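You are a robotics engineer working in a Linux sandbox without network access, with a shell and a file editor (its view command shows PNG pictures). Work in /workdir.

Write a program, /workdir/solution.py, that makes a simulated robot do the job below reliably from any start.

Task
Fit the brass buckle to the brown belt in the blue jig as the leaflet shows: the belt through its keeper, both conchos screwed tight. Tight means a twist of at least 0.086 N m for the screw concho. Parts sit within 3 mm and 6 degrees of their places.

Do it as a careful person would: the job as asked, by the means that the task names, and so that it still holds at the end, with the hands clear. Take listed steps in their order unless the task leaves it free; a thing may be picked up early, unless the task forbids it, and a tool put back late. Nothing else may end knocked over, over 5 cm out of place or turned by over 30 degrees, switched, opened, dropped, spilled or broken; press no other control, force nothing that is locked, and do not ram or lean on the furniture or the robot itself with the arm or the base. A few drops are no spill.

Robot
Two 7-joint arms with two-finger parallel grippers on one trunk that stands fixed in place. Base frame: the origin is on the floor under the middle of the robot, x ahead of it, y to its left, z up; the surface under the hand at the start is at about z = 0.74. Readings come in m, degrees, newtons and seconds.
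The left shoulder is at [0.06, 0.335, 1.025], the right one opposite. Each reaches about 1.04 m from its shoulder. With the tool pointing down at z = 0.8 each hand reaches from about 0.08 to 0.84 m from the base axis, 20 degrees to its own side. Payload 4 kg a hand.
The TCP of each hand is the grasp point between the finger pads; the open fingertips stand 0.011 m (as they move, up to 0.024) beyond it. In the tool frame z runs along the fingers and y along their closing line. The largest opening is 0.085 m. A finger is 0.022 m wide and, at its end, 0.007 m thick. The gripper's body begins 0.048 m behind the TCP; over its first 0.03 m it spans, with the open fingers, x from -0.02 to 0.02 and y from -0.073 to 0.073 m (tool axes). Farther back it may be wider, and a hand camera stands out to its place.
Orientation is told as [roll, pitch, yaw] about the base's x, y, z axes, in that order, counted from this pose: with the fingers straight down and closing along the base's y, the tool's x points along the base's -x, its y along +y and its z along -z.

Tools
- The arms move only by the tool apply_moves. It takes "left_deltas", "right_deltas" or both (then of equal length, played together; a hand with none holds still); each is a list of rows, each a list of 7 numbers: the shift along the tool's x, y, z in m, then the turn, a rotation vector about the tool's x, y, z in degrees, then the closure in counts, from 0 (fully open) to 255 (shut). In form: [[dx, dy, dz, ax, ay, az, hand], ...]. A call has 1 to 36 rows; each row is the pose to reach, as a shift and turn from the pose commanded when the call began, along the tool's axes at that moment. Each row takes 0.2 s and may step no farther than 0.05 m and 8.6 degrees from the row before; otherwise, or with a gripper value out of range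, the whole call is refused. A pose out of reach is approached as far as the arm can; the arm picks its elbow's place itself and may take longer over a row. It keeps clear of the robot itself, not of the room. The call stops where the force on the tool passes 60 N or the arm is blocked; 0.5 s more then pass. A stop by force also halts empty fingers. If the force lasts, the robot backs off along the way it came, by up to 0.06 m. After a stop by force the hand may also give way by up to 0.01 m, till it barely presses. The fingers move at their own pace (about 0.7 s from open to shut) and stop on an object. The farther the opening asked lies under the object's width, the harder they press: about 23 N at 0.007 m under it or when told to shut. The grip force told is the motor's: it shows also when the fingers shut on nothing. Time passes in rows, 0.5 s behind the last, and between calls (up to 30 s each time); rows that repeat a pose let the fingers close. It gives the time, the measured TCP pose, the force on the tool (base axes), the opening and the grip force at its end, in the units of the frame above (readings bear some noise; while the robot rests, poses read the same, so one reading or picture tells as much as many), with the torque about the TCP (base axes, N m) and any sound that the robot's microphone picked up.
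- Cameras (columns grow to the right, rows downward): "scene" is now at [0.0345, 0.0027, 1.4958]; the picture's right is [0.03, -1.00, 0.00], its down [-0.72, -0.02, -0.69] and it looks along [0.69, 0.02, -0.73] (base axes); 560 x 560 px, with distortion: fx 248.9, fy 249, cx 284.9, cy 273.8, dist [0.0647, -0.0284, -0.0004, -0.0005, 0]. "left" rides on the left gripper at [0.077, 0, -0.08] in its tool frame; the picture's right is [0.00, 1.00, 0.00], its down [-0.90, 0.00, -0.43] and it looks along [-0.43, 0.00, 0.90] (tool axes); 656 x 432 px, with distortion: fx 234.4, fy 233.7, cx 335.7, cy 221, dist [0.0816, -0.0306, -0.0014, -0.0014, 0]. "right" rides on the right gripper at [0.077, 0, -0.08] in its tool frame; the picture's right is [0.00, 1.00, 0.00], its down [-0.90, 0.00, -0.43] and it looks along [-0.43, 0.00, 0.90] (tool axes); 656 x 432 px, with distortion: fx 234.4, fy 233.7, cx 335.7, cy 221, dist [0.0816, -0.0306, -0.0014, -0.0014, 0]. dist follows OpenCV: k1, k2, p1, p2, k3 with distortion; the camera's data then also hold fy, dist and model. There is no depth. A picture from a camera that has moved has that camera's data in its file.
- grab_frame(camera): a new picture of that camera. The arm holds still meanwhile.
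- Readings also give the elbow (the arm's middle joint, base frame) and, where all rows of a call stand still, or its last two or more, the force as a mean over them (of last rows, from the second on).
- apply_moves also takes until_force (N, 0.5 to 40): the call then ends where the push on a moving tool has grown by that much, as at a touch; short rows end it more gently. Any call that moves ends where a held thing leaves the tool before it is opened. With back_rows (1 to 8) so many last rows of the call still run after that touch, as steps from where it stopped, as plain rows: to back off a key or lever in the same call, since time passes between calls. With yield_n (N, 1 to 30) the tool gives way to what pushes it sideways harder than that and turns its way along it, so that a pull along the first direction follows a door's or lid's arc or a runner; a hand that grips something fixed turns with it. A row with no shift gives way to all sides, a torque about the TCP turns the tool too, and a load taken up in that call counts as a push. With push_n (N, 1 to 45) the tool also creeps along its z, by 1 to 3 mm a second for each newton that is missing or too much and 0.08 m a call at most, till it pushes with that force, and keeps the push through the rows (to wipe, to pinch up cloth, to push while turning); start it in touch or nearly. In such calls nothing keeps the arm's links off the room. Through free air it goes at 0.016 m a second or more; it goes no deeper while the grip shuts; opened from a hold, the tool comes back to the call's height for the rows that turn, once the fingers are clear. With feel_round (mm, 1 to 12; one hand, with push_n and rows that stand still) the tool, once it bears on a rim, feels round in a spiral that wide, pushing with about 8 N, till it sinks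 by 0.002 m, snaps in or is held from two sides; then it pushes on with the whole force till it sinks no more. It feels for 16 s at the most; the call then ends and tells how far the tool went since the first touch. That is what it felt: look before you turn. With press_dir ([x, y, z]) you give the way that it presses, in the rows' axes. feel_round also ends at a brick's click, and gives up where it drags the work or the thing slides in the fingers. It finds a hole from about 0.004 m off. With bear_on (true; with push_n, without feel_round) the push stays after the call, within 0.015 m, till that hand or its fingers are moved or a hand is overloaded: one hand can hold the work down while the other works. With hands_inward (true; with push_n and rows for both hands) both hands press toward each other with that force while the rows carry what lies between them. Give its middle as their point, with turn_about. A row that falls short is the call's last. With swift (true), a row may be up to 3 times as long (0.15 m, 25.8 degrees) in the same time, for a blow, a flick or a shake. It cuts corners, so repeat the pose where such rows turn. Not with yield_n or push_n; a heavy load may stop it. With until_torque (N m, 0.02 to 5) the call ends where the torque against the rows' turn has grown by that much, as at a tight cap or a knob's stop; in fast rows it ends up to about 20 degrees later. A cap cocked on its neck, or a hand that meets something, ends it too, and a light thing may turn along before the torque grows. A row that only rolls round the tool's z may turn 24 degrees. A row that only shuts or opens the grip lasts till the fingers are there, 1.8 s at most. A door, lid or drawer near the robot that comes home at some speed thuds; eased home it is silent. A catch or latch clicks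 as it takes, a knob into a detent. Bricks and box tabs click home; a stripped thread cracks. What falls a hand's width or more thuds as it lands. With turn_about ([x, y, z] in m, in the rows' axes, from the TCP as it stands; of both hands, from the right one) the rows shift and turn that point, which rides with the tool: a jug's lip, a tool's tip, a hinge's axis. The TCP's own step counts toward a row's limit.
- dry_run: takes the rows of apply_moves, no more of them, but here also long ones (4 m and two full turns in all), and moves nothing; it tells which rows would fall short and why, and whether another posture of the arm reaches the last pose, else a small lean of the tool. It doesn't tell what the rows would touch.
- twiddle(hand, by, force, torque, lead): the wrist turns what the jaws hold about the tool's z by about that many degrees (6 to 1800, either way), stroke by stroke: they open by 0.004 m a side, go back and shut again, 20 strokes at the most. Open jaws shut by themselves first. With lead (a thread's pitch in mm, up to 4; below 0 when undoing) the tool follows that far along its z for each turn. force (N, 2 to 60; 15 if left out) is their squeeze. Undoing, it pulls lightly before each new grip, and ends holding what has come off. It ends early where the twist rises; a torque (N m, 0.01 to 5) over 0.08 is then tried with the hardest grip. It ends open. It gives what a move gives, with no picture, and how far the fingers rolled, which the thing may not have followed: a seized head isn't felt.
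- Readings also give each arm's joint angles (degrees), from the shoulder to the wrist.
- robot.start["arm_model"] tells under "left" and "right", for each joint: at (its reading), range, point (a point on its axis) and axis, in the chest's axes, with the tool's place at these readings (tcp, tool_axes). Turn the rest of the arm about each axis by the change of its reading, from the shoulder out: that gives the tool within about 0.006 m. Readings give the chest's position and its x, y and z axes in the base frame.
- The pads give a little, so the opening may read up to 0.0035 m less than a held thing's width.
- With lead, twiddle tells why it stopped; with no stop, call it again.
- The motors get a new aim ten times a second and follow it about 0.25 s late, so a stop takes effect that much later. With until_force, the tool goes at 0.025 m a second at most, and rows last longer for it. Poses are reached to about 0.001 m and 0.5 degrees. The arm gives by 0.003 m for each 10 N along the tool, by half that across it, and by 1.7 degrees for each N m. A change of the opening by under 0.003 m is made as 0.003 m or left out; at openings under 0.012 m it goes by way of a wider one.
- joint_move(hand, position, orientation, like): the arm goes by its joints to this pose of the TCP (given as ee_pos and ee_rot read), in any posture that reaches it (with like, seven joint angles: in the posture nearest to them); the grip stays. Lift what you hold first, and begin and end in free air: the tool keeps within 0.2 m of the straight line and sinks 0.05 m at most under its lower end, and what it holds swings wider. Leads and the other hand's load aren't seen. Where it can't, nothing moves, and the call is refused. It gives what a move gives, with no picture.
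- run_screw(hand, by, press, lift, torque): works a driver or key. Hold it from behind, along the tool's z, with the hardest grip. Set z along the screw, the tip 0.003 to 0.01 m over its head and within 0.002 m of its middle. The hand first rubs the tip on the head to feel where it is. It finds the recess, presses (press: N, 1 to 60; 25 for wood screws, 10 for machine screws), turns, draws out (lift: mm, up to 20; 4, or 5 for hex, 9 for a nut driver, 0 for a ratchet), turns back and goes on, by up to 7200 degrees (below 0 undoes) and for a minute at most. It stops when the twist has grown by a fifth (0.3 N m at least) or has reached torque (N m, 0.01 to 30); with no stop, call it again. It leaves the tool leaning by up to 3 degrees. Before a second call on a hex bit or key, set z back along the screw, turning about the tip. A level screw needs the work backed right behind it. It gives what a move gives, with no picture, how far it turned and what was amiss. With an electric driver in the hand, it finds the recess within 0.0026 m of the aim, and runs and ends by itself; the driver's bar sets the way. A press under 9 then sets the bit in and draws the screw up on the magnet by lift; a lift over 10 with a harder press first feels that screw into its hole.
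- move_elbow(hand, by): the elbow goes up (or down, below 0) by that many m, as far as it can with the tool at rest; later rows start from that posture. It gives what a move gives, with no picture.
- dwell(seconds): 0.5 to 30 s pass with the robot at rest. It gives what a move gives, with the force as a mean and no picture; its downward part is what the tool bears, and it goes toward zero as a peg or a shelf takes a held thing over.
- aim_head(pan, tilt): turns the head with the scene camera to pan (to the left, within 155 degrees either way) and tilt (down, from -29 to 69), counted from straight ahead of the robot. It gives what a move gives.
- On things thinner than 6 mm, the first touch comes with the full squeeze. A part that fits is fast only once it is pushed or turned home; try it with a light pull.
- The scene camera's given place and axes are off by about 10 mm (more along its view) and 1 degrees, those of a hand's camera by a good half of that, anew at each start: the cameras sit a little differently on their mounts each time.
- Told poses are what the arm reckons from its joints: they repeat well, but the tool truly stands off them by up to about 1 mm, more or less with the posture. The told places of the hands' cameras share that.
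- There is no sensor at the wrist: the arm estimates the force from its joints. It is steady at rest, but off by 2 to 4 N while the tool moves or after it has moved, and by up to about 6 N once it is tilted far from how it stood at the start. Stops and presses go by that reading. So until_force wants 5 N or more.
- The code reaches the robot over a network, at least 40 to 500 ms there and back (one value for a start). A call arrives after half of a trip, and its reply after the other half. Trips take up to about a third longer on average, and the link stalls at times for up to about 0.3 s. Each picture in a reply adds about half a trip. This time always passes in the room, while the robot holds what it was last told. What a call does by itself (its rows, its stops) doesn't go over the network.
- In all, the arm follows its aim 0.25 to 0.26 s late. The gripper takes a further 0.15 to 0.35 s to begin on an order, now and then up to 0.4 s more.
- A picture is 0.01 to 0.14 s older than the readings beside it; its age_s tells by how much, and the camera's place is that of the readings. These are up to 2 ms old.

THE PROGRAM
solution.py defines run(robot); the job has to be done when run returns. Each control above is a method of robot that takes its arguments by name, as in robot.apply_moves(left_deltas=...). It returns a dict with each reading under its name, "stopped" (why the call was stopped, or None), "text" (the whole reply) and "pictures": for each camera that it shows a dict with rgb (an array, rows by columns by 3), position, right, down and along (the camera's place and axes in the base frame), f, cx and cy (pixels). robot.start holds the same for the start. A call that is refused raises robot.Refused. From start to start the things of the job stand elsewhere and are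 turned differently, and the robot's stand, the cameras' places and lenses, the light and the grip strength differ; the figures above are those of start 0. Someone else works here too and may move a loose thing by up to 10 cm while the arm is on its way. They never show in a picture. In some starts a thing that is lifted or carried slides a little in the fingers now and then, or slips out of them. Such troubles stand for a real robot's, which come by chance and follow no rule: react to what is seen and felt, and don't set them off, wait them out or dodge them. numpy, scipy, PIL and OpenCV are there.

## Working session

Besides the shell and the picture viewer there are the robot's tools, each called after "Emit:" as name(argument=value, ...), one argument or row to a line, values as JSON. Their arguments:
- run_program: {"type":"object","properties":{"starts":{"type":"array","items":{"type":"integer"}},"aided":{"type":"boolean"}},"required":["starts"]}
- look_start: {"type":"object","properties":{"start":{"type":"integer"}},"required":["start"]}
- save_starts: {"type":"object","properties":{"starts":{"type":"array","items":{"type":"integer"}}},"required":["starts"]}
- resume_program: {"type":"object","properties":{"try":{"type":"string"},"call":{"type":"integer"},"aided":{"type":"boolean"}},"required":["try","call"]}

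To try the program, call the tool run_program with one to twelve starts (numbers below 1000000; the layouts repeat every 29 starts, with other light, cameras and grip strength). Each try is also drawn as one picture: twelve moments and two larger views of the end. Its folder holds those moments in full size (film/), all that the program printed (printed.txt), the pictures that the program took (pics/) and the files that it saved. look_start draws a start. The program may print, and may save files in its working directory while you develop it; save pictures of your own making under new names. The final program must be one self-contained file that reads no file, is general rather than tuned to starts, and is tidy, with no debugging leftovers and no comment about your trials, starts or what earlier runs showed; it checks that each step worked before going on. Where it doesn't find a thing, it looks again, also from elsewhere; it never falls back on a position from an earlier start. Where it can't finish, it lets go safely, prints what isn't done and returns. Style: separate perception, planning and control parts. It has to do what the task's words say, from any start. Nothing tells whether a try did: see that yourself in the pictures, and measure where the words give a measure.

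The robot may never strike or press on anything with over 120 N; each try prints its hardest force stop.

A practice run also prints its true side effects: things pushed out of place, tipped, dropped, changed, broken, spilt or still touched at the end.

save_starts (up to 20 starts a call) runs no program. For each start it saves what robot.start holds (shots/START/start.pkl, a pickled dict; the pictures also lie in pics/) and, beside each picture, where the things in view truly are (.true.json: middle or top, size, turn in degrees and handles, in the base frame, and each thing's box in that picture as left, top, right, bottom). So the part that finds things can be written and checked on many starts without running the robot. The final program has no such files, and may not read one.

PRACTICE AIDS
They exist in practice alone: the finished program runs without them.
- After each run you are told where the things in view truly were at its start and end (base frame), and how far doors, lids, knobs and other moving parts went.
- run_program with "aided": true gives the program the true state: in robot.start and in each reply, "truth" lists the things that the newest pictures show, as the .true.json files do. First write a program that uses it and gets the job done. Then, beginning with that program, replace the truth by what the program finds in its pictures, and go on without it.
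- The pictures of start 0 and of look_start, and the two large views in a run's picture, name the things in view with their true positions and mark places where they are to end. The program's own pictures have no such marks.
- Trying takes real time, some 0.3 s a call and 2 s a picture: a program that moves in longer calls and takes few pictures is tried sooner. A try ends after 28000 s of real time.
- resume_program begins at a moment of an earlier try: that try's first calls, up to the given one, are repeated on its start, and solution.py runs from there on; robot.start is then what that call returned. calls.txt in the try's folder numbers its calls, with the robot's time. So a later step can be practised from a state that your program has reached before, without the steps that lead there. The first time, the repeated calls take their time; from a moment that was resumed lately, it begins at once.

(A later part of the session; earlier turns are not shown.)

```bash
cd /workdir && cat src/a_geom.py src/b_models.py src/c_view.py
```

```text
"""Fits the brass buckle to the brown belt in the blue jig.

The order is the leaflet's: buckle into the jig, keeper into its slot, belt
through the keeper, then both conchos.  Lengths are in m and angles in degrees
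unless noted; a pose is a 4 x 4 matrix.
"""
from collections import Counter
from contextlib import suppress
from dataclasses import dataclass
from functools import cached_property, lru_cache, partial
from itertools import product
from operator import attrgetter, itemgetter

import cv2
import numpy as np
from numpy.linalg import inv as inverse
from scipy import ndimage
from scipy.optimize import least_squares
from scipy.spatial.transform import Rotation

MM = 0.001


# ============================================================== geometry

def pose(position=(0, 0, 0), rotation=np.eye(3)):
    matrix = np.eye(4)
    matrix[:3, :3] = rotation
    matrix[:3, 3] = position
    return matrix


def shift(x=0.0, y=0.0, z=0.0):
    return pose((x, y, z))


def turn(axis, degrees):
    return pose(rotation=Rotation.from_euler(axis, degrees, degrees=True).as_matrix())


def apply(matrix, points):
    return np.asarray(points, float) @ matrix[:3, :3].T + matrix[:3, 3]


def from_twist(twist):
    """The pose for a shift (m) followed by a rotation vector (rad)."""
    return pose(twist[:3], Rotation.from_rotvec(twist[3:]).as_matrix())


def to_twist(matrix):
    return np.r_[matrix[:3, 3], Rotation.from_matrix(matrix[:3, :3]).as_rotvec()]


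def unit(vectors):
    return vectors / (np.linalg.norm(vectors, axis=-1, keepdims=True) + 1e-12)


def wrap(degrees):
    return (degrees + 180.0) % 360.0 - 180.0


def heading(matrix):
    """The direction of a pose's x axis, seen from above."""
    return np.degrees(np.arctan2(matrix[1, 0], matrix[0, 0]))


def tilt(matrix):
    return np.degrees(np.arccos(np.clip(matrix[2, 2], -1.0, 1.0)))


def offset(first, second):
    """How far two poses are apart, as a distance and an angle."""
    twist = to_twist(inverse(first) @ second)
    return np.linalg.norm(twist[:3]), np.degrees(np.linalg.norm(twist[3:]))


def grid(xs, ys):
    return np.stack(np.meshgrid(xs, ys), -1)


class Prism:
    """A convex outline drawn out along an axis; all given in mm."""

    def __init__(self, outline, low, high, axis="z", stuff=None):
        outline = np.asarray(outline, float)
        count = len(outline)
        order = {"x": [2, 0, 1], "y": [0, 2, 1], "z": [0, 1, 2]}[axis]
        rings = [np.c_[outline, np.full(count, end)][:, order] for end in (low, high)]
        self.stuff = stuff
        self.corners = np.vstack(rings) * MM
        self.middle = self.corners.mean(0)
        here, ahead = np.arange(count), (np.arange(count) + 1) % count
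        along = np.array([0.0, 0.0, 1.0])[order]
        sides = np.cross(self.corners[ahead] - self.corners[here], along)
        normals = unit(np.vstack([sides, along, along]))
        anchors = self.corners[np.r_[here, 0, count]]
        inward = ((anchors - self.middle) * normals).sum(1) < 0
        normals[inward] *= -1
        self.normals, self.offsets = normals, (normals * anchors).sum(1)
        ends = np.full(count, count)
        # Each edge: its two corners, then its two faces.
        self.edges = np.vstack([np.c_[here, ahead, here, ends],
                                np.c_[here + count, ahead + count, here, ends + 1],
                                np.c_[ahead, ahead + count, here, ahead]])

    def cast(self, origin, rays):
        """Distance along each ray to the solid (inf for a miss) and the face that it meets."""
        slope = rays @ self.normals.T
        slope[np.abs(slope) < 1e-9] = 1e-9
        reach = (self.offsets - self.normals @ origin) / slope
        entries = np.where(slope < 0, reach, -np.inf)
        near, far = entries.max(1), np.where(slope > 0, reach, np.inf).min(1)
        return np.where((near <= far) & (near > 0), near, np.inf), entries.argmax(1)


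def box(xs, ys, zs, stuff=None):
    outline = [(xs[0], ys[0]), (xs[1], ys[0]), (xs[1], ys[1]), (xs[0], ys[1])]
    return Prism(outline, zs[0], zs[1], stuff=stuff)


def circle(radius, centre=(0, 0), sides=24):
    angles = np.arange(sides) * 2 * np.pi / sides
    return np.c_[np.cos(angles), np.sin(angles)] * radius + centre


class Shape:
    """A rigid thing made of prisms, with points along their edges; creases tells if inner edges can be trusted."""

    def __init__(self, stuff, prisms, spacing=1.5 * MM, creases=True):
        self.stuff, self.prisms, self.creases = stuff, prisms, creases
        for prism in prisms:
            prism.stuff = stuff if prism.stuff is None else prism.stuff
        self.corners = np.vstack([prism.corners for prism in prisms])
        self.middle = (self.corners.min(0) + self.corners.max(0)) / 2
        self.radius = np.linalg.norm(self.corners - self.middle, axis=1).max()
        points, tangents, faces = [], [], []
        for prism in prisms:
            for first, second, face_a, face_b in prism.edges:
                start, span = prism.corners[first], prism.corners[second] - prism.corners[first]
                count = max(1, int(np.linalg.norm(span) / spacing))
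                for share in (np.arange(count) + 0.5) / count:
                    points.append(start + share * span)
                    tangents.append(span)
                    faces.append(prism.normals[[face_a, face_b]])
        self.points, self.tangents, self.faces = np.array(points), unit(np.array(tangents)), np.array(faces)


@dataclass
class Body:
    """A shape at a pose."""
    shape: Shape
    pose: np.ndarray

    @property
    def middle(self):
        return apply(self.pose, self.shape.middle)

    @property
    def corners(self):
        return apply(self.pose, self.shape.corners)

    @property
    def points(self):
        return apply(self.pose, self.shape.points)

    def turned(self, rotation):
        """The body turned about its middle."""
        return Body(self.shape, pose(self.middle) @ rotation @ pose(-self.middle) @ self.pose)


def cast(bodies, origin, rays):
    """For unit rays from one origin: the distance, normal, material and body of what they meet."""
    depth, normals = np.full(len(rays), np.inf), np.zeros((len(rays), 3))
    stuff, owner = np.full(len(rays), WOOD), np.full(len(rays), -1)
    for index, body in enumerate(bodies):
        start, local = apply(inverse(body.pose), origin), rays @ body.pose[:3, :3]
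        towards = body.shape.middle - start
        near = np.flatnonzero(towards @ towards - (local @ towards) ** 2 < body.shape.radius ** 2)
        for prism in body.shape.prisms if len(near) else ():
            distance, face = prism.cast(start, local[near])
            closer = distance < depth[near]
            hit = near[closer]
            depth[hit], stuff[hit], owner[hit] = distance[closer], prism.stuff, index
            normals[hit] = prism.normals[face[closer]] @ body.pose[:3, :3].T
    return depth, normals, stuff, owner


WOOD, BLUE, BRASS, LEATHER, STEEL, DARK, UNKNOWN = range(7)


# ============================================================== the things and their sizes

def jig_shape():
    """Origin on the table under the base's middle; x runs from the end stop towards the belt's coil."""
    prisms = [box((-135, 135), (-41.7, 41.7), (0, 13)),
              box((-131.3, 17.6), (-12.8, 12.8), (13, 19.6)),
              Prism([(-131.3, 19.6), (-120, 19.6), (-120, 23.4), (-122, 24.6), (-131.3, 24.6)], -12.8, 12.8, "y"),
              box((17.6, 31), (-11.6, 11.6), (13, 23.4)),
              box((31, 45.6), (-20.5, 20.5), (13, 19.6)),
              box((45.6, 130.2), (-23.8, 23.8), (13, 23.9))]
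    for side in (1, -1):
        ledge = np.array([(10.7, 13), (27.8, 13), (27.8, 23.9), (11.6, 23.9), (10.7, 21.7)])
        rail = np.array([(-67.3, 16.8), (-67.3, 27.8), (29.4, 27.8), (29.4, 20.2), (18.1, 16.8)])
        slot_end = np.array([(20.5, 13), (27.8, 13), (27.8, 25.9), (21.3, 25.9), (20.5, 24.5)])
        prisms += [Prism(ledge * (side, 1), -67.3, 31, "x"), Prism(rail * (1, side), 23.9, 26.6),
                   Prism(slot_end * (side, 1), 32, 45, "x")]
        prisms += [Prism(circle(4, (x, side * 33.1), 12), 13, 13.3, stuff=STEEL) for x in (-125, 123)]
    return Shape(BLUE, prisms, spacing=2 * MM)


def holder_shape():
    screws = [Prism(circle(4, (side * 45, -side * 11), 12), 15.6, 16, stuff=STEEL) for side in (1, -1)]
    return Shape(LEATHER, [box((-52, 52), (-19, 19), (0, 15.6)), *screws])


def buckle_shape():
    """Origin on the underside; x runs from the frame towards the tang's end."""
    prisms = [box((-18.7, 67.7), (-9.9, 9.9), (0, 3.6)), box((-24.1, -18.7), (-22.5, 22.5), (0, 8.1)),
              Prism([(-68, -17.9), (-68, 17.9), (-62.9, 22.5), (-62.9, -22.5)], 0, 8.1),
              box((-62.9, -24.1), (17.2, 22.5), (0, 8.1)), box((-62.9, -24.1), (-22.5, -17.2), (0, 8.1)),
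              box((-68, -21), (-1, 1), (8.1, 11.2))]
    prisms += [Prism(circle(2.8, (x, 0), 10), -0.05, 3.65, stuff=DARK) for x in TANG_HOLES]
    return Shape(BRASS, prisms, spacing=1 * MM)


def keeper_shape():
    """Origin on the underside; the belt goes through along x."""
    bars = [box((-6, 6), (-19.1, 19.1), heights) for heights in ((0, 2), (12.2, 14.2))]
    ends = [box((-6, 6), sides, (2, 12.2)) for sides in ((17.1, 19.1), (-19.1, -17.1))]
    return Shape(BRASS, bars + ends, spacing=0.7 * MM, creases=False)


def belt_shape():
    """Origin on the underside; x runs from the tip towards the coil."""
    strap = [(-99.5, -13), (-99.5, 13), (-96.5, 16), (67, 16), (67, -16), (-96.5, -16)]
    holes = [Prism(circle(3.5, (x, 0), 10), -0.05, 3.85, stuff=UNKNOWN) for x in BELT_HOLES]
    return Shape(LEATHER, [Prism(strap, 0, 3.8), Prism(circle(32, (67, 34), 36), -16, 16, "y"), *holes])


def concho_shape(mirrored):
    """Origin under the head, whose side takes on the look of what it mirrors."""
    head = [Prism(circle(10.6), 7.48, 7.5), Prism(circle(10.65), 0.02, 7.48, stuff=mirrored),
            Prism(circle(10.6), 0, 0.02)]
    dome = [Prism(circle(7, sides=12), 7.5, 9.5), Prism(circle(3.5, sides=12), 9.5, 11)]
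    return Shape(STEEL, [*head, *dome, Prism(circle(2.1, sides=12), -7, 0, stuff=UNKNOWN)], 1 * MM, creases=False)


def tip_length(opening):
    """How far the fingertips stand beyond the TCP: they swing forward as they shut."""
    return np.sqrt((57.1 * MM) ** 2 - (opening / 2 - 5.5 * MM) ** 2) - 33.2 * MM


@lru_cache(maxsize=None)
def hand_shape(opening_mm):
    """The gripper in the tool's frame: palm, wrist, camera, and each finger with its two links."""
    def link(start, end, half):
        span = unit(np.subtract(end, start)) * half
        across = span[::-1] * (1, -1)
        return np.array([start - span + across, start - span - across, end + span - across, end + span + across])

    face, tip = opening_mm / 2, tip_length(opening_mm * MM) / MM
    swing = np.radians(41.1) - np.arcsin((face - 4.9) / 57.1)
    knuckle = np.array([30.6 + 31.7 * np.cos(swing - 0.12), -83.5 + 31.7 * np.sin(swing - 0.12)])
    pieces = [(np.array([(face, tip), (face + 7.5, tip), (face + 7.5, tip - 38), (face, tip - 38)]), 11),
              (np.array([(face + 7, tip - 9), (face + 11, tip - 12), (face + 20, tip - 40), (face + 30, tip - 47),
                         (face + 28, tip - 57), (face + 2, tip - 48)]), 11),
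              (link((12.7, -77), (face + 7.8, tip - 45), 6.5), 19.5),
              (link(knuckle, (face + 25.3, tip - 51), 7), 14)]
    prisms = [Prism(outline * (side, 1), -half, half, "x") for outline, half in pieces for side in (1, -1)]
    prisms += [Prism([(-16, -66), (16, -66), (38, -90), (38, -140), (-38, -140), (-38, -90)], -42, 42, "y"),
               Prism(circle(55, sides=12), -300, -140)]
    return Shape(UNKNOWN, prisms, spacing=5 * MM)


TANG_HOLES = (9.8, 53.8)        # mm along the buckle
BELT_HOLES = (-71.8, -27.8)     # mm along the belt
BELT_TIP = (-99.5 * MM, 0, 0)
JIG, HOLDER = jig_shape(), holder_shape()
CONCHO, HELD_CONCHO = concho_shape(WOOD), concho_shape(UNKNOWN)
BUCKLE, KEEPER, BELT = buckle_shape(), keeper_shape(), belt_shape()
CAMERA = Shape(UNKNOWN, [box((40, 105), (-25, 25), (-115, -68))], spacing=8 * MM)


# ============================================================== perception: pictures and edges

TABLE = 0.74
WOOD_TINT = np.array([0.08, 0.22, 5.05])


def wood_tint(seen):
    """The tint of the table's wood, with the camera's colour cast: the commonest of those seen on the table."""
    seen = seen[(np.abs(seen - WOOD_TINT) < (0.35, 0.4, 0.7)).all(1)]
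    if len(seen) < 50:
        return WOOD_TINT
    alike = (np.abs(seen[::len(seen) // 200 + 1, None] - seen) < (0.05, 0.06, 0.3)).all(2)
    return np.median(seen[alike[alike.sum(1).argmax()]], axis=0)


class View:
    """One picture, its lens, the camera's pose and the robot's own parts that stand in the way."""

    def __init__(self, picture):
        self.rgb = picture["rgb"].astype(np.float32)
        self.focal = np.array([picture["f"], picture.get("fy", picture["f"])])
        self.centre = np.array([picture["cx"], picture["cy"]])
        self.lens = np.array(picture.get("dist", np.zeros(5)), float)
        left, _, right = np.linalg.svd(np.c_[picture["right"], picture["down"], picture["along"]])
        self.told = pose(picture["position"], left @ right)
        self.pose = self.told
        self.screens = []
        radii = np.linspace(0.0, 1.65, 166)
        growth = 1 + 3 * self.lens[0] * radii ** 2 + 5 * self.lens[1] * radii ** 4 + 7 * self.lens[4] * radii ** 6
        self.widest = radii[np.cumprod(growth > 0.55) > 0].max()

    def _bend(self, flat):
        k1, k2, p1, p2, k3 = self.lens
        x, y = flat[..., 0], flat[..., 1]
        square = x * x + y * y
        gain = 1 + square * (k1 + square * (k2 + square * k3))
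        return np.stack([x * gain + 2 * p1 * x * y + p2 * (square + 2 * x * x),
                         y * gain + p1 * (square + 2 * y * y) + 2 * p2 * x * y], -1)

    def project(self, points, margin=2):
        """Pixels of points in the base frame, and which of them lie in the picture."""
        local = apply(inverse(self.pose), points)
        flat = local[..., :2] / np.maximum(local[..., 2:], 1e-3)
        inside = np.linalg.norm(flat, axis=-1) < self.widest
        pixels = self._bend(np.where(inside[..., None], flat, 0.0)) * self.focal + self.centre
        size = np.array(self.rgb.shape[1::-1]) - 1
        return pixels, inside & (pixels >= margin).all(-1) & (pixels <= size - margin).all(-1)

    def local_rays(self, pixels):
        bent = (np.asarray(pixels, float) - self.centre) / self.focal
        flat = bent.copy()
        for _ in range(10):
            flat = np.clip(flat + bent - self._bend(flat), -2.0, 2.0)
        return unit(np.concatenate([flat, np.ones_like(flat[..., :1])], -1))

    def rays(self, pixels):
        return self.local_rays(pixels) @ self.pose[:3, :3].T

    def cast(self, bodies, pixels):
        return cast(bodies, self.pose[:3, 3], self.rays(pixels))

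    def at_height(self, pixels, height):
        rays, origin = self.rays(pixels), self.pose[:3, 3]
        return origin + rays * (height - origin[2]) / np.minimum(rays[..., 2:], -1e-3)

    def sample(self, pixels, image=None):
        """Values at a two-dimensional array of pixels."""
        pixels = pixels.astype(np.float32)
        return cv2.remap(self.rgb if image is None else image, pixels[..., 0], pixels[..., 1],
                         cv2.INTER_LINEAR, borderMode=cv2.BORDER_REPLICATE)

    def covered(self, bodies, material=None):
        """The pixels that these bodies take up, or those of their parts of one material, with a little to spare."""
        rows, columns = self.rgb.shape[:2]
        pixels = grid(np.arange(1, columns, 3), np.arange(1, rows, 3))
        _, _, stuff, owner = self.cast(bodies, pixels.reshape(-1, 2))
        hit = (owner >= 0 if material is None else stuff == material).reshape(pixels.shape[:2])
        mask = cv2.resize(hit.astype(np.uint8), (columns, rows), interpolation=cv2.INTER_NEAREST)
        return cv2.dilate(mask, np.ones((5, 5), np.uint8)) > 0

    @cached_property
    def tints(self):
        """How much redder, yellower and brighter each pixel is than the table's wood (as logarithms)."""
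        logs = np.log(cv2.GaussianBlur(self.rgb, (0, 0), 0.7) + 8)
        tints = np.dstack([logs[..., 0] - logs[..., 1], logs[..., 1] - logs[..., 2], logs[..., 1]])
        spots = grid(np.arange(0.42, 0.85, 0.008), np.arange(-0.45, 0.55, 0.008)).reshape(-1, 2)
        pixels, inside = self.project(np.c_[spots, np.full(len(spots), TABLE)])
        return (tints - wood_tint(tints[tuple(pixels[inside].astype(int).T[::-1])])).astype(np.float32)

    def share(self, stuff):
        """How much each pixel looks like a material, from 0 to 1."""
        red, yellow, bright = np.moveaxis(self.tints, 2, 0)
        tests = {BRASS: lambda: [(yellow - 1.2 * red, 0.08, 0.24), (yellow, -0.04, 0.08)],
                 LEATHER: lambda: [(red - 0.6 * yellow, 0.06, 0.15), (red, 0.0, 0.07)],
                 BLUE: lambda: [(-yellow, 0.25, 0.35), (-red, 0.08, 0.17)],
                 STEEL: lambda: [(-yellow, 0.04, 0.12), (bright, -0.6, -0.35), (-np.abs(red + 0.06), -0.14, -0.08)],
                 WOOD: lambda: [(-np.abs(yellow), -0.17, -0.1), (-np.abs(red), -0.11, -0.06)]}[stuff]()
        return np.min([np.clip((value - low) / (high - low), 0, 1) for value, low, high in tests], axis=0)

    def evidence(self, stuff, known=(), hidden=()):
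        """The share of a material, left undecided on known bodies of it, on hidden ones and on the robot."""
        undecided = self.covered(known, stuff) | self.covered([*self.screens, *hidden])
        return np.where(undecided, 0.5, self.share(stuff)).astype(np.float32)


@dataclass
class Edges:
    """Edge points of a shape, each with the plane through the camera in which it was seen.

    outward is 1 or -1 for the side of that plane that lies off the shape, and 0 for an inner edge."""
    index: np.ndarray
    planes: np.ndarray
    outward: np.ndarray
    weights: np.ndarray
    expected: int

    def errors(self, local_points):
        """How far, in pixels, these points in the camera's frame lie off their planes."""
        return (self.planes * unit(local_points)).sum(1)


COLOURS = np.array([(150, 138, 105), (45, 66, 100), (140, 108, 36), (80, 50, 42),
                    (170, 172, 175), (32, 33, 34), (128, 128, 128)], float)


def clear_edges(view, body, others, margin=2.2):
    """The edge points of a body that are in plain sight and have no second edge within a margin of pixels.

    Gives their indices, pixels, directions across the edge, outward sides and the materials on both sides."""
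    shape, origin = body.shape, view.pose[:3, 3]
    points = body.points
    facing = np.einsum("nfk,nk->nf", shape.faces, (origin - points) @ body.pose[:3, :3]) > 0
    sharp = (shape.faces[:, 0] * shape.faces[:, 1]).sum(1) < 0.8
    pixels, inside = view.project(points, margin=6)
    index = np.flatnonzero(inside & facing.any(1) & (sharp | ~facing.all(1)))
    bodies = [body, *others]
    distance = np.linalg.norm(points[index] - origin, axis=1)
    index = index[cast(bodies, origin, unit(points[index] - origin))[0] > distance - 0.3 * MM]
    pixels = pixels[index]
    along = view.project(points[index] + 0.1 * MM * shape.tangents[index] @ body.pose[:3, :3].T)[0] - pixels
    across = unit(along)[:, ::-1] * (1, -1)
    probes = pixels + np.array([-margin, -0.3, 0.3, margin])[:, None, None] * across
    depth, normals, stuff, owner = view.cast(bodies, probes.reshape(-1, 2))
    own = ((owner == 0) & (stuff != WOOD)).astype(int).reshape(4, -1)
    depth, normals, stuff = np.minimum(depth, 9).reshape(4, -1), normals.reshape(4, -1, 3), stuff.reshape(4, -1)

    def alike(a, b, step):
        smooth = (np.linalg.norm(normals[a] - normals[b], axis=1) < 0.55) & (np.abs(depth[a] - depth[b]) < step)
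        return (stuff[a] == stuff[b]) & (smooth | (stuff[a] == WOOD) | (own[a] + own[b] == 2) & (not shape.creases))

    good = alike(0, 1, 5 * MM) & alike(2, 3, 5 * MM) & ~alike(1, 2, 2.5 * MM) & (stuff != UNKNOWN).all(0)
    good &= own[1] + own[2] > 0
    return index[good], pixels[good], across[good], (own[1] - own[2])[good], stuff[1:3, good].T


def find_edges(view, body, others, reach, creases=True, margin=2.2):
    """Looks for each of a body's edge points within a reach of pixels."""
    edges = clear_edges(view, body, others, margin)
    if not creases:
        edges = [array[edges[-1][:, 0] != edges[-1][:, 1]] for array in edges]
    index, pixels, across, outward, stuff = edges
    if not len(index):
        return Edges(index, np.zeros((0, 3)), outward, np.zeros(0), 0)
    mixed = stuff[:, 0] != stuff[:, 1]
    step = 0.25
    offsets = np.arange(-reach - 3, reach + 3 + step, step)
    along = across[:, ::-1] * (1, -1)
    line = pixels[:, None] + offsets[None, :, None] * across[:, None]
    profile = np.mean([view.sample(line + side * along[:, None]) for side in (-1, 0, 1)], axis=0)
    slope = ndimage.gaussian_filter1d(profile, 0.6 / step, axis=1, order=1, mode="nearest") / step
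    size = np.linalg.norm(slope, axis=2)

    # Between two materials the change of colour has to go the expected way.
    logs = np.log(profile + 12)
    change = ndimage.gaussian_filter1d(logs, 1.0 / step, axis=1, order=1, mode="nearest") / step
    wanted = np.log(COLOURS[stuff[:, 1]] + 12) - np.log(COLOURS[stuff[:, 0]] + 12)
    shade = np.where((stuff == DARK).any(1), 0.0, 0.85)[:, None]
    wanted = unit(wanted - shade * wanted.mean(1, keepdims=True))
    change = change - shade[:, None] * change.mean(2, keepdims=True)
    score = np.where(mixed[:, None], np.einsum("nsk,nk->ns", change, wanted) / 0.02, size / 3.0)

    peak = (size[:, 1:-1] >= size[:, :-2]) & (size[:, 1:-1] > size[:, 2:]) & (np.abs(offsets[1:-1]) <= reach)
    ranking = np.where(peak, score[:, 1:-1] * np.exp(-0.5 * (offsets[1:-1] / reach) ** 2), 0.0)
    best, rows = ranking.argmax(1) + 1, np.arange(len(index))
    before, top, after = (size[rows, best + side] for side in (-1, 0, 1))
    offset = offsets[best] + step * 0.5 * (before - after) / np.minimum(before - 2 * top + after, -1e-6)
    found = (ranking.max(1) > 0) & (score[rows, best] > 1.0)
    spot = pixels + np.where(found, offset, 0.0)[:, None] * across
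    planes = unit(np.cross(view.local_rays(spot - 0.5 * along), view.local_rays(spot + 0.5 * along)))
    planes /= (planes * view.local_rays(spot + across)).sum(1, keepdims=True)
    weights = np.clip(top / 12.0, 0.2, 1.0) * np.where(mixed, 1.0, 0.6)
    return Edges(index[found], planes[found], outward[found], weights[found], len(index))
```

```bash
cd /workdir && cat src/d_find.py src/e_recognise.py
```

```text
# ============================================================== perception: finding things

score_of = itemgetter(0)


def paint(body, camera, pixels, size):
    """A picture of a body from its corners' pixels: 1 for its own colour, 2 where steel mirrors the table."""
    canvas, shape, origin = np.zeros(size, np.uint8), body.shape, apply(inverse(body.pose), camera)
    ends = np.cumsum([len(prism.corners) for prism in shape.prisms])
    outlines = np.split(np.round(pixels * 16).astype(np.int32), ends[:-1])
    for index in np.argsort(-np.linalg.norm([prism.middle - origin for prism in shape.prisms], axis=1)):
        prism, outline = shape.prisms[index], outlines[index]
        if shape.stuff != STEEL:
            cv2.fillConvexPoly(canvas, cv2.convexHull(outline), 1, shift=4)
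            continue
        ray, count = unit(prism.middle - origin), len(outline) // 2
        slopes = prism.normals @ ray
        colours = 1 + ((ray - 2 * slopes[:, None] * prism.normals) @ body.pose[2, :3] < 0)
        cv2.fillConvexPoly(canvas, cv2.convexHull(outline), int(colours[-1]), shift=4)
        for face in np.flatnonzero((slopes < 0) & (colours != colours[-1]) & (prism.stuff != STEEL)):
            ahead = (face + 1) % count
            cv2.fillConvexPoly(canvas, outline[[face, ahead, ahead + count, face + count]], int(colours[face]), shift=4)
    return canvas


def stencil(view, body, zoom):
    """A body's outline as a kernel that scores 1 where just that outline is filled, and its corner's pixel."""
    pixels, inside = view.project(body.corners, margin=-150)
    if not inside.all():
        return None, None
    camera = view.pose[:3, 3]
    rim = int(np.ceil(zoom * max(2.5, 4 * MM * view.focal[0] / np.linalg.norm(body.middle - camera))))
    corner = pixels.min(0) - (rim + 1) / zoom
    pixels = (pixels - corner) * zoom
    canvas = paint(body, camera, pixels, np.ceil(pixels.max(0)).astype(int)[::-1] + rim + 2)
    filled, empty = canvas == 1, canvas == 0
    ring = empty & (cv2.distanceTransform(np.uint8(empty), cv2.DIST_L2, 3) <= rim)
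    return (filled / max(filled.sum(), 1) - ring / ring.sum()).astype(np.float32), corner


def slide(view, evidence, body, leeway):
    """Moves a body level, by up to a leeway, to where its outline covers the evidence best: score and pose."""
    middle = body.middle
    scale = view.focal[0] / np.linalg.norm(middle - view.pose[:3, 3])
    zoom = 55 / (body.shape.radius * scale)
    kernel, corner = stencil(view, body, zoom)
    if kernel is None:
        return -1.0, body.pose
    spare = int(np.ceil(leeway * scale * zoom))
    window = np.c_[np.eye(2) / zoom, corner - spare / zoom]
    patch = cv2.warpAffine(evidence, window, tuple(np.add(kernel.shape[::-1], 2 * spare).tolist()),
                           flags=cv2.INTER_LINEAR | cv2.WARP_INVERSE_MAP, borderValue=0.5)
    _, score, _, spot = cv2.minMaxLoc(cv2.matchTemplate(patch, kernel, cv2.TM_CCORR))
    pixel = view.project(middle, margin=-150)[0] + (np.array(spot) - spare) / zoom
    return score, pose(view.at_height(pixel, middle[2]) - middle) @ body.pose


def blobs(view, evidence, shape, height, area):
    """The patches of evidence that may be a shape lying at a height: their places, lengths and misfits in size."""
    count, _, stats, centres = cv2.connectedComponentsWithStats((evidence > 0.6).astype(np.uint8))
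    for index in range(1, count):
        spot = view.at_height(centres[index], height)
        pixel = np.linalg.norm(spot - view.pose[:3, 3]) / view.focal[0]
        extent, filled = stats[index, 2:4].max() * pixel, stats[index, 4] * pixel ** 2
        if area(spot) and 0.45 * shape.radius < extent < 0.6 and stats[index, 4] >= 5:
            excess = np.log([shape.radius ** 2 / filled, (extent / (2.4 * shape.radius)) ** 2])
            yield spot, extent, np.maximum(excess, 0).sum()


def search(view, evidence, shape, period, area):
    """Where a shape may lie flat on the table, best first, as (score, pose).

    period is the turn after which it looks the same, and area is a test on places."""
    found = []
    for spot, extent, _ in blobs(view, evidence, shape, TABLE + shape.middle[2], area):
        start = Body(shape, pose(spot - shape.middle))
        leeway = min(max(0.5 * shape.radius, 0.5 * extent), 0.1)
        best = max((slide(view, evidence, start.turned(turn("z", angle)), leeway) for angle in range(0, period, 12)),
                   key=score_of)
        for step in (4.0, 1.3) if best[0] > 0.25 else ():
            best = max((slide(view, evidence, Body(shape, best[1]).turned(turn("z", side * step)), 0.15 * shape.radius)
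                        for side in range(-2, 3)), key=score_of)
        found.append(best)
    return sorted(found, key=score_of, reverse=True)


def place(views, evidences, body, leeway):
    """Slides a body onto the evidence in several views and puts it where the lines of sight meet: score and pose."""
    scores, poses = zip(*(slide(view, evidence, body, leeway) for view, evidence in zip(views, evidences)))
    scores, origins = np.maximum(scores, 0.01), np.array([view.pose[:3, 3] for view in views])
    rays = unit(np.array([apply(where, body.shape.middle) for where in poses]) - origins)
    across, weights = np.eye(3) - rays[:, :, None] * rays[:, None], scores ** 2
    for _ in range(3):
        pull = across * weights[:, None, None] + 1e-6 * np.eye(3)
        point = np.linalg.solve(pull.sum(0), np.einsum("nij,nj->i", pull, origins))
        misses = np.linalg.norm(np.einsum("nij,nj->ni", across, point - origins), axis=1)
        agreement = 1 / (1 + (misses / (3 * MM + 0.05 * body.shape.radius)) ** 2)
        weights = (scores * agreement) ** 2
    return np.mean(scores * agreement), pose(point - body.middle) @ body.pose


class Likeness:
    """Scores a pose of a shape near a spot by how well it explains the colours in several views."""

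    def __init__(self, views, evidences, shape, spot, known):
        self.shape, self.windows = shape, []
        for view, evidence in zip(views, evidences):
            distance = np.linalg.norm(spot - view.pose[:3, 3])
            zoom = 36 * distance / view.focal[0] / shape.radius
            corner = view.project(spot, margin=-150)[0] - 100 / zoom
            pixels = corner + grid(np.arange(200), np.arange(200)) / zoom
            depth, _, behind, _ = (array.reshape(200, 200, -1)[..., 0]
                                   for array in view.cast([*view.screens, *known], pixels.reshape(-1, 2)))
            in_sight = (pixels >= 0).all(2) & (pixels < view.rgb.shape[1::-1]).all(2)
            in_sight &= depth > distance - shape.radius - 10 * MM
            colours, sure = view.sample(pixels, view.tints)[..., :2], view.sample(pixels, evidence) > 0.9
            core = sure & (np.linalg.norm(grid(np.arange(200), np.arange(200)) - 100, axis=2) < 36)
            if core.sum() < 30:
                continue
            colour, own = np.median(colours[core], axis=0), np.full((200, 200), 0.5)
            for stuff in set(behind.ravel()) - {shape.stuff, UNKNOWN}:
                ground = (behind == stuff) & ~sure
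                span = np.median(colours[ground], axis=0) - colour if ground.any() else np.zeros(2)
                if span @ span > 0.08 ** 2:
                    own[behind == stuff] = np.clip(1 - (colours[behind == stuff] - colour) @ span / (span @ span), 0, 1)
            own = np.clip(4 * own - 2, -1, 1)
            gains = [np.zeros_like(own), own, np.where(behind == WOOD, 0.35 * own + 0.25, own)]
            self.windows.append((view, corner, zoom, np.array(gains) * in_sight))

    def __call__(self, where):
        total, corners = 0.0, apply(where, self.shape.corners)
        for view, corner, zoom, gains in self.windows:
            pixels, inside = view.project(corners, margin=-150)
            if inside.all():
                canvas = paint(Body(self.shape, where), view.pose[:3, 3], (pixels - corner) * zoom, gains.shape[1:])
                total += gains[1][canvas == 1].sum() + gains[2][canvas == 2].sum()
        return total / 1000 / max(len(self.windows), 2) - max(TABLE - 2 * MM - corners[:, 2].min(), 0) / (40 * MM)

    def climb(self, poses, freedom=(1, 1, 1, 1, 1, 1)):
        """The best poses that small random changes of these lead to, best first, as (score, pose).

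        freedom tells along and round which of the base's axes they may change."""
        scales = np.repeat([0.08 * self.shape.radius, 0.2], 3) * freedom
        trials, chance = [(self(where), where) for where in poses], np.random.default_rng(0)
        for keep, steps, size in ((30, 30, 1.0), (14, 60, 0.6), (6, 100, 0.3), (4, 100, 0.12)):
            trials = sorted(trials, key=score_of, reverse=True)[:keep]
            for index, _ in product(range(len(trials)), range(steps)):
                twist = size * scales * chance.normal(size=6) * (chance.random(6) < 0.5)
                middle = apply(trials[index][1], self.shape.middle)
                where = pose(middle) @ from_twist(twist) @ pose(-middle) @ trials[index][1]
                trials[index] = max(trials[index], (self(where), where), key=score_of)
        return sorted(trials, key=score_of, reverse=True)


@dataclass
class Fit:
    """A pose drawn onto a picture's edges."""
    pose: np.ndarray
    covariance: np.ndarray
    match: float            # the share of the expected edges that were found on it
    filled: float = 0.0     # the share of its outline that has the expected colour


def fit(views, body, others, spread, frame=None, slack=3 * MM):
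    """Draws a body onto its edges in some pictures.

    spread tells how far it may be off, as shifts (mm) and turns (degrees) in a frame, by default the base's
    axes at the body's middle; slack is how far from the outline the edges are first looked for."""
    frame = pose(body.middle) if frame is None else frame
    # The last unknown is by how many pixels blur and glare make the outline swell.
    prior = np.r_[np.array(spread[:3]) * MM, np.radians(spread[3:]), 0.3] ** -2.0
    widest = max(slack * views[0].focal[0] / np.linalg.norm(body.middle - views[0].pose[:3, 3]), 2.0)
    state, local = np.zeros(7), inverse(frame) @ body.pose
    for reach in np.r_[widest, np.geomspace(widest, 1.5, 3 + int(widest / 2)), 1.5]:
        moved = frame @ from_twist(state[:6])
        weight, pull, matched, expected = np.diag(prior), prior * state, 0, 0
        for view in views:
            edges = find_edges(view, Body(body.shape, moved @ local), [*view.screens, *others], reach, reach <= 3)
            to_camera = inverse(view.pose) @ moved
            points = apply(local, body.shape.points[edges.index])
            seen = apply(to_camera, points)
            errors = edges.errors(seen) + state[6] * edges.outward
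            slopes = edges.planes / np.linalg.norm(seen, axis=1, keepdims=True) @ to_camera[:3, :3]
            slopes = np.c_[slopes, np.cross(points, slopes), edges.outward]
            # Neighbouring edge points err alike, so a picture counts as a few dozen readings at most.
            trust = edges.weights / (1 + (errors / (0.3 * reach)) ** 2) / 0.3 ** 2 / max(1.0, len(errors) / 40)
            weight, pull = weight + slopes.T @ (slopes * trust[:, None]), pull + slopes.T @ (trust * errors)
            matched, expected = matched + (np.abs(errors) < 0.9).sum(), expected + edges.expected
        state = state - np.linalg.solve(weight, pull)
    return Fit(frame @ from_twist(state[:6]) @ local, np.linalg.inv(weight)[:6, :6], matched / max(expected, 15))


def filling(views, body, others):
    """The share of a body's visible outline that has its material's colour; 0 if hardly any is in sight."""
    shares = []
    for view in views:
        pixels, inside = view.project(body.points)
        if inside.sum() >= 10:
            pixels = grid(*np.linspace(pixels[inside].min(0), pixels[inside].max(0), 70).T)
            _, _, stuff, owner = view.cast([body, *view.screens, *others], pixels.reshape(-1, 2))
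            own = (owner == 0) & (stuff == body.shape.stuff)
            shares.extend(view.sample(pixels, view.share(body.shape.stuff)).ravel()[own])
    return float(np.mean(shares)) if len(shares) > 30 else 0.0


def solve_mount(sightings, jig, doubt):
    """How a camera really sits on its mount and where the jig stands, from the jig as seen in several views.

    sightings are (view, fit in the jig's frame); doubt is how far the given jig may be off sideways.
    Also gives the middling error of the sightings, in their own standard deviations."""
    wobble = np.diag(np.r_[[0.45 * MM] * 3, np.radians([0.1] * 3)] ** 2)
    items = [(view.told, inverse(view.pose) @ seen.pose,
              np.linalg.inv(np.linalg.cholesky(seen.covariance + wobble))) for view, seen in sightings]
    spread = np.r_[[8 * MM] * 3, np.radians([1.0] * 3), doubt, doubt, 0.7 * MM, doubt / 0.2]
    level = shift(*jig[:2, 3], TABLE) @ turn("z", heading(jig))

    def poses(values):
        values = values * spread
        return from_twist(values[:6]), level @ from_twist(np.r_[values[6:9], 0, 0, values[9]])

    def errors(values):
        mount, place = poses(values)
        return np.concatenate([values] + [whiten @ to_twist(inverse(place) @ told @ mount @ seen)
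                                          for told, seen, whiten in items])

    result = least_squares(errors, np.zeros(10), loss="soft_l1", f_scale=1.5)
    return (*poses(result.x), np.median(np.abs(result.fun[10:])))


# ============================================================== perception: telling what is where

FLAT = (4, 4, 0.7, 0.2, 0.2, 6)             # spreads for fit: a thing that lies level at a known height,
LOOSE = (4, 4, 3, 4, 4, 6)                  # one that may rest on something,
NESTED = (2, 2, 0.4, 0.2, 0.2, 2)           # one that lies in its nest,
NUDGED = (2, 2, 0.2, 0.1, 0.1, 0.1)         # a round one that stands upright,
PINCHED = (1, 0.3, 0.5, 0.3, 0.8, 0.5)      # one between the pads (tool axes),
SLID = (4, 0.3, 3, 0.3, 5, 0.7)             # the same once it has slid there,
STEADY = (1.5, 1.5, 1.2, 0.25, 0.25, 0.3)   # a fixture that has been measured before,
UNMEASURED = (8, 8, 12, 1.2, 1.2, 3)        # and the jig through a camera whose mount is not known yet

match_of = attrgetter("match")


def on_table(spot):
    return 0.35 < spot[0] < 0.95 and abs(spot[1]) < 0.75


def near(middle, radius):
    """A test for the places on the table that lie within a radius."""
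    return lambda spot: on_table(spot) and np.linalg.norm(spot[:2] - middle[:2]) < radius


def confirmed(views, body, others, spread, frame=None, slack=3 * MM, least=0.55):
    """The fit of a body that is expected at its pose, or None if edges and colour do not bear it out."""
    found = fit(views, body, others, spread, frame, slack)
    if found.match < 0.75:
        found = max(found, fit(views, Body(body.shape, found.pose), others, spread, frame, slack), key=match_of)
    found.filled = filling(views, Body(body.shape, found.pose), others)
    return found if found.match >= least and found.filled > 0.4 else None


def best_fit(fits):
    return max(filter(None, fits), key=match_of, default=None)


def end_for_end(body):
    return body, body.turned(turn("z", 180))


def find_jig(view):
    """The fit of the jig wherever it stands in a hand camera's picture; None unless its two ends are told apart."""
    def best_at_any_depth(body):
        sight = unit(body.middle - view.pose[:3, 3])
        guesses = [pose(depth * MM * sight) @ body.pose for depth in (0, 8, -8)]
        return best_fit(confirmed([view], Body(JIG, guess), [], UNMEASURED, guess, 8 * MM, 0.3) for guess in guesses)

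    found = search(view, view.evidence(BLUE), JIG, 180, on_table)
    if not found or found[0][0] < 0.45:
        return None
    fits = [best_at_any_depth(body) for body in end_for_end(Body(JIG, found[0][1]))]
    worse, better = sorted(trial.match if trial else 0.0 for trial in fits)
    return best_fit(fits) if better > max(0.7, worse + 0.1) else None


def find_flat(view, shape, period, area, known, least=0.7):
    """The fit of a thing that lies flat on the table in a hand camera's picture, or None."""
    found = search(view, view.evidence(shape.stuff, known), shape, period, area)
    return best_fit(confirmed([view], body, known, FLAT, least=least)
                    for score, guess in found[:3] if score > 0.4
                    for body in end_for_end(Body(shape, guess))[:period // 180])


def tumbles(views, shape, spot, attitudes, known):
    """A scorer for a shape near a spot, and the poses at which it fits the views best in each of some attitudes."""
    evidences = [view.evidence(shape.stuff, known) for view in views]
    start, leeway = Body(shape, pose(spot - shape.middle)), 12 * MM + 0.5 * shape.radius
    poses = [place(views, evidences, start.turned(attitude), leeway)[1] for attitude in attitudes]
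    return Likeness(views, evidences, shape, spot, known), poses


def find_tumbled(views, expected, spot, attitudes, known):
    """The pose of a thing that lies near a spot, as expected or any other way, or None."""
    likeness, poses = tumbles(views, expected.shape, spot, attitudes, known)
    bodies = [expected] + [Body(expected.shape, where) for _, where in likeness.climb(poses)]
    fits = filter(None, (confirmed(views, body, known, LOOSE, least=0.45) for body in bodies))
    found = max(fits, key=lambda trial: likeness(trial.pose) * trial.filled, default=None)
    return found.pose if found else None


def upside_down(concho):
    return concho @ shift(z=7.5 * MM) @ turn("x", 180)


def shows_wrong_face(views, concho):
    """Whether the face that the views show, chased or plain, is not the one that this pose turns upward."""
    face = concho if tilt(concho) < 90 else upside_down(concho)
    ring = apply(face, np.vstack([np.c_[circle(radius), np.full(24, 7.5)] for radius in (5.5, 7, 8.5)]) * MM)
    mottles = [np.ptp(np.percentile(view.sample(view.project(ring)[0][None], view.tints)[..., 2], (15, 85)))
               for view in views if unit(view.pose[:3, 3] - face[:3, 3]) @ face[:3, 2] > 0.6]
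    return bool(mottles) and face[2, 2] > 0.5 and (np.median(mottles) < 0.16) == (tilt(concho) < 90)


def lying(shape, rest, spot, angle):
    """A shape on the table in an attitude and a direction, with its middle over a spot."""
    body = Body(shape, turn("z", angle) @ rest)
    return Body(shape, shift(*spot[:2] - body.middle[:2], TABLE - body.corners[:, 2].min()) @ body.pose)


def find_concho(views, expected, spot, attitudes, rests, known):
    """The pose of a concho that lies near a spot, spun so that its y axis is level, or None.

    The expected pose and those in which it rests on the bare table come before others that fit a little better."""
    likeness, poses = tumbles(views, CONCHO, spot, attitudes, known)
    score, seen = likeness.climb(poses)[0]
    body = Body(CONCHO, seen)
    outlined = np.median([slide(view, view.evidence(STEEL, known), body, 2 * MM)[0] for view in views])
    if score < 1.5 or outlined < 0.33 or body.corners[:, 2].min() > TABLE + 50 * MM:
        return None
    likely = [likeness.climb([lying(CONCHO, rest, body.middle, angle).pose for angle in range(0, 360, 60)],
                             freedom=(1, 1, 0, 0, 0, 1))[0] for rest in rests]
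    if np.linalg.norm(expected.middle - body.middle) < 4.5 * MM:
        likely.append(likeness.climb([expected.pose], freedom=(1, 1, 1, 0, 0, 0))[0])
    trials = [(score, seen), likeness.climb([upside_down(seen)])[0], *((1.11 * gain, where) for gain, where in likely)]
    _, seen = max(trials, key=lambda trial: trial[0] * (0.8 if shows_wrong_face(views, trial[1]) else 1.0))
    return pose(seen[:3, 3]) @ turn("z", np.degrees(np.arctan2(seen[1, 2], seen[0, 2]))) @ turn("y", tilt(seen))


def find_again(view, body, others, exact):
    """The pose of a thing that should still lie as it was found, or None; exact rules out that it leans otherwise."""
    is_concho = body.shape is CONCHO
    found = confirmed([view], body, others, NUDGED if is_concho else FLAT, least=0.5)
    if found and not (is_concho and tilt(body.pose) > 1):
        return shift(z=body.pose[2, 3] - found.pose[2, 3]) @ found.pose
    if not is_concho:
        if exact:
            return None
        found = best_fit(confirmed([view], body, others, LOOSE, slack=slack * MM, least=0.6) for slack in (4, 10))
        if found:
            return found.pose
    score, where = slide(view, view.evidence(body.shape.stuff, others), body, 12 * MM)
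    return where if score > (0.25 if is_concho else 0.55) else None


def find_held(view, shape, tool, in_hand, others):
    """The pose of a thing between the fingers, also if it has slid, sunk or swung there, or None.

    A small thing's swing does not show in its outline, so only its slide is looked for."""
    shape = HELD_CONCHO if shape is CONCHO else shape
    pads, expected = tool @ shift(z=15 * MM), tool @ in_hand
    found = fit([view], Body(shape, expected), others, PINCHED, pads)
    if found.match < 0.7:
        if shape.radius > 30 * MM:
            guesses = [pads @ turn("y", swing) @ inverse(pads) @ expected for swing in (0, 7, -7, 15, -15)]
            guesses += [shift(z=-sunk * MM) @ expected for sunk in (8, 16, 24) if shape is BELT]
            spread, slack = SLID, 6 * MM
        else:
            guesses = [pose(slid * MM * tool[:3, 0]) @ expected for slid in (2.5, -2.5, 5, -5, 8, -8)]
            spread, slack = PINCHED, 2 * MM
        fits = [(guess, fit([view], Body(shape, guess), others, spread, pads, slack)) for guess in guesses]
        best = best_fit(trial for guess, trial in fits if offset(pads, trial.pose @ inverse(guess) @ pads)[0] < 12 * MM)
        found = best if best and best.match > found.match + 0.15 else found
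    return found.pose if found.match > 0.4 else None


class Clutter:
    """Where a picture shows neither bare table nor a known body."""
    CORNER, STEP = np.array([0.25, -0.8]), 4 * MM

    def __init__(self, view, known):
        spots = self.CORNER + self.STEP * grid(np.arange(200), np.arange(400))
        pixels, inside = view.project(np.dstack([spots, np.full(spots.shape[:2], TABLE)]))
        taken = ndimage.binary_opening(~inside | (view.sample(pixels, view.share(WOOD)) < 0.5), np.ones((2, 2)))
        explained = view.sample(pixels, view.covered(known).astype(np.float32)) > 0.5
        taken &= ~ndimage.binary_dilation(explained, iterations=5)
        self.distances = ndimage.distance_transform_edt(~taken) * self.STEP

    def room(self, points):
        """The least distance, seen from above, between these points and any clutter."""
        cells = (points[:, :2] - self.CORNER) / self.STEP
        return ndimage.map_coordinates(self.distances, cells.T[::-1], order=0, mode="nearest").min(initial=1.0)

    def covers(self, spot):
        return self.room(spot[None]) < self.STEP
```

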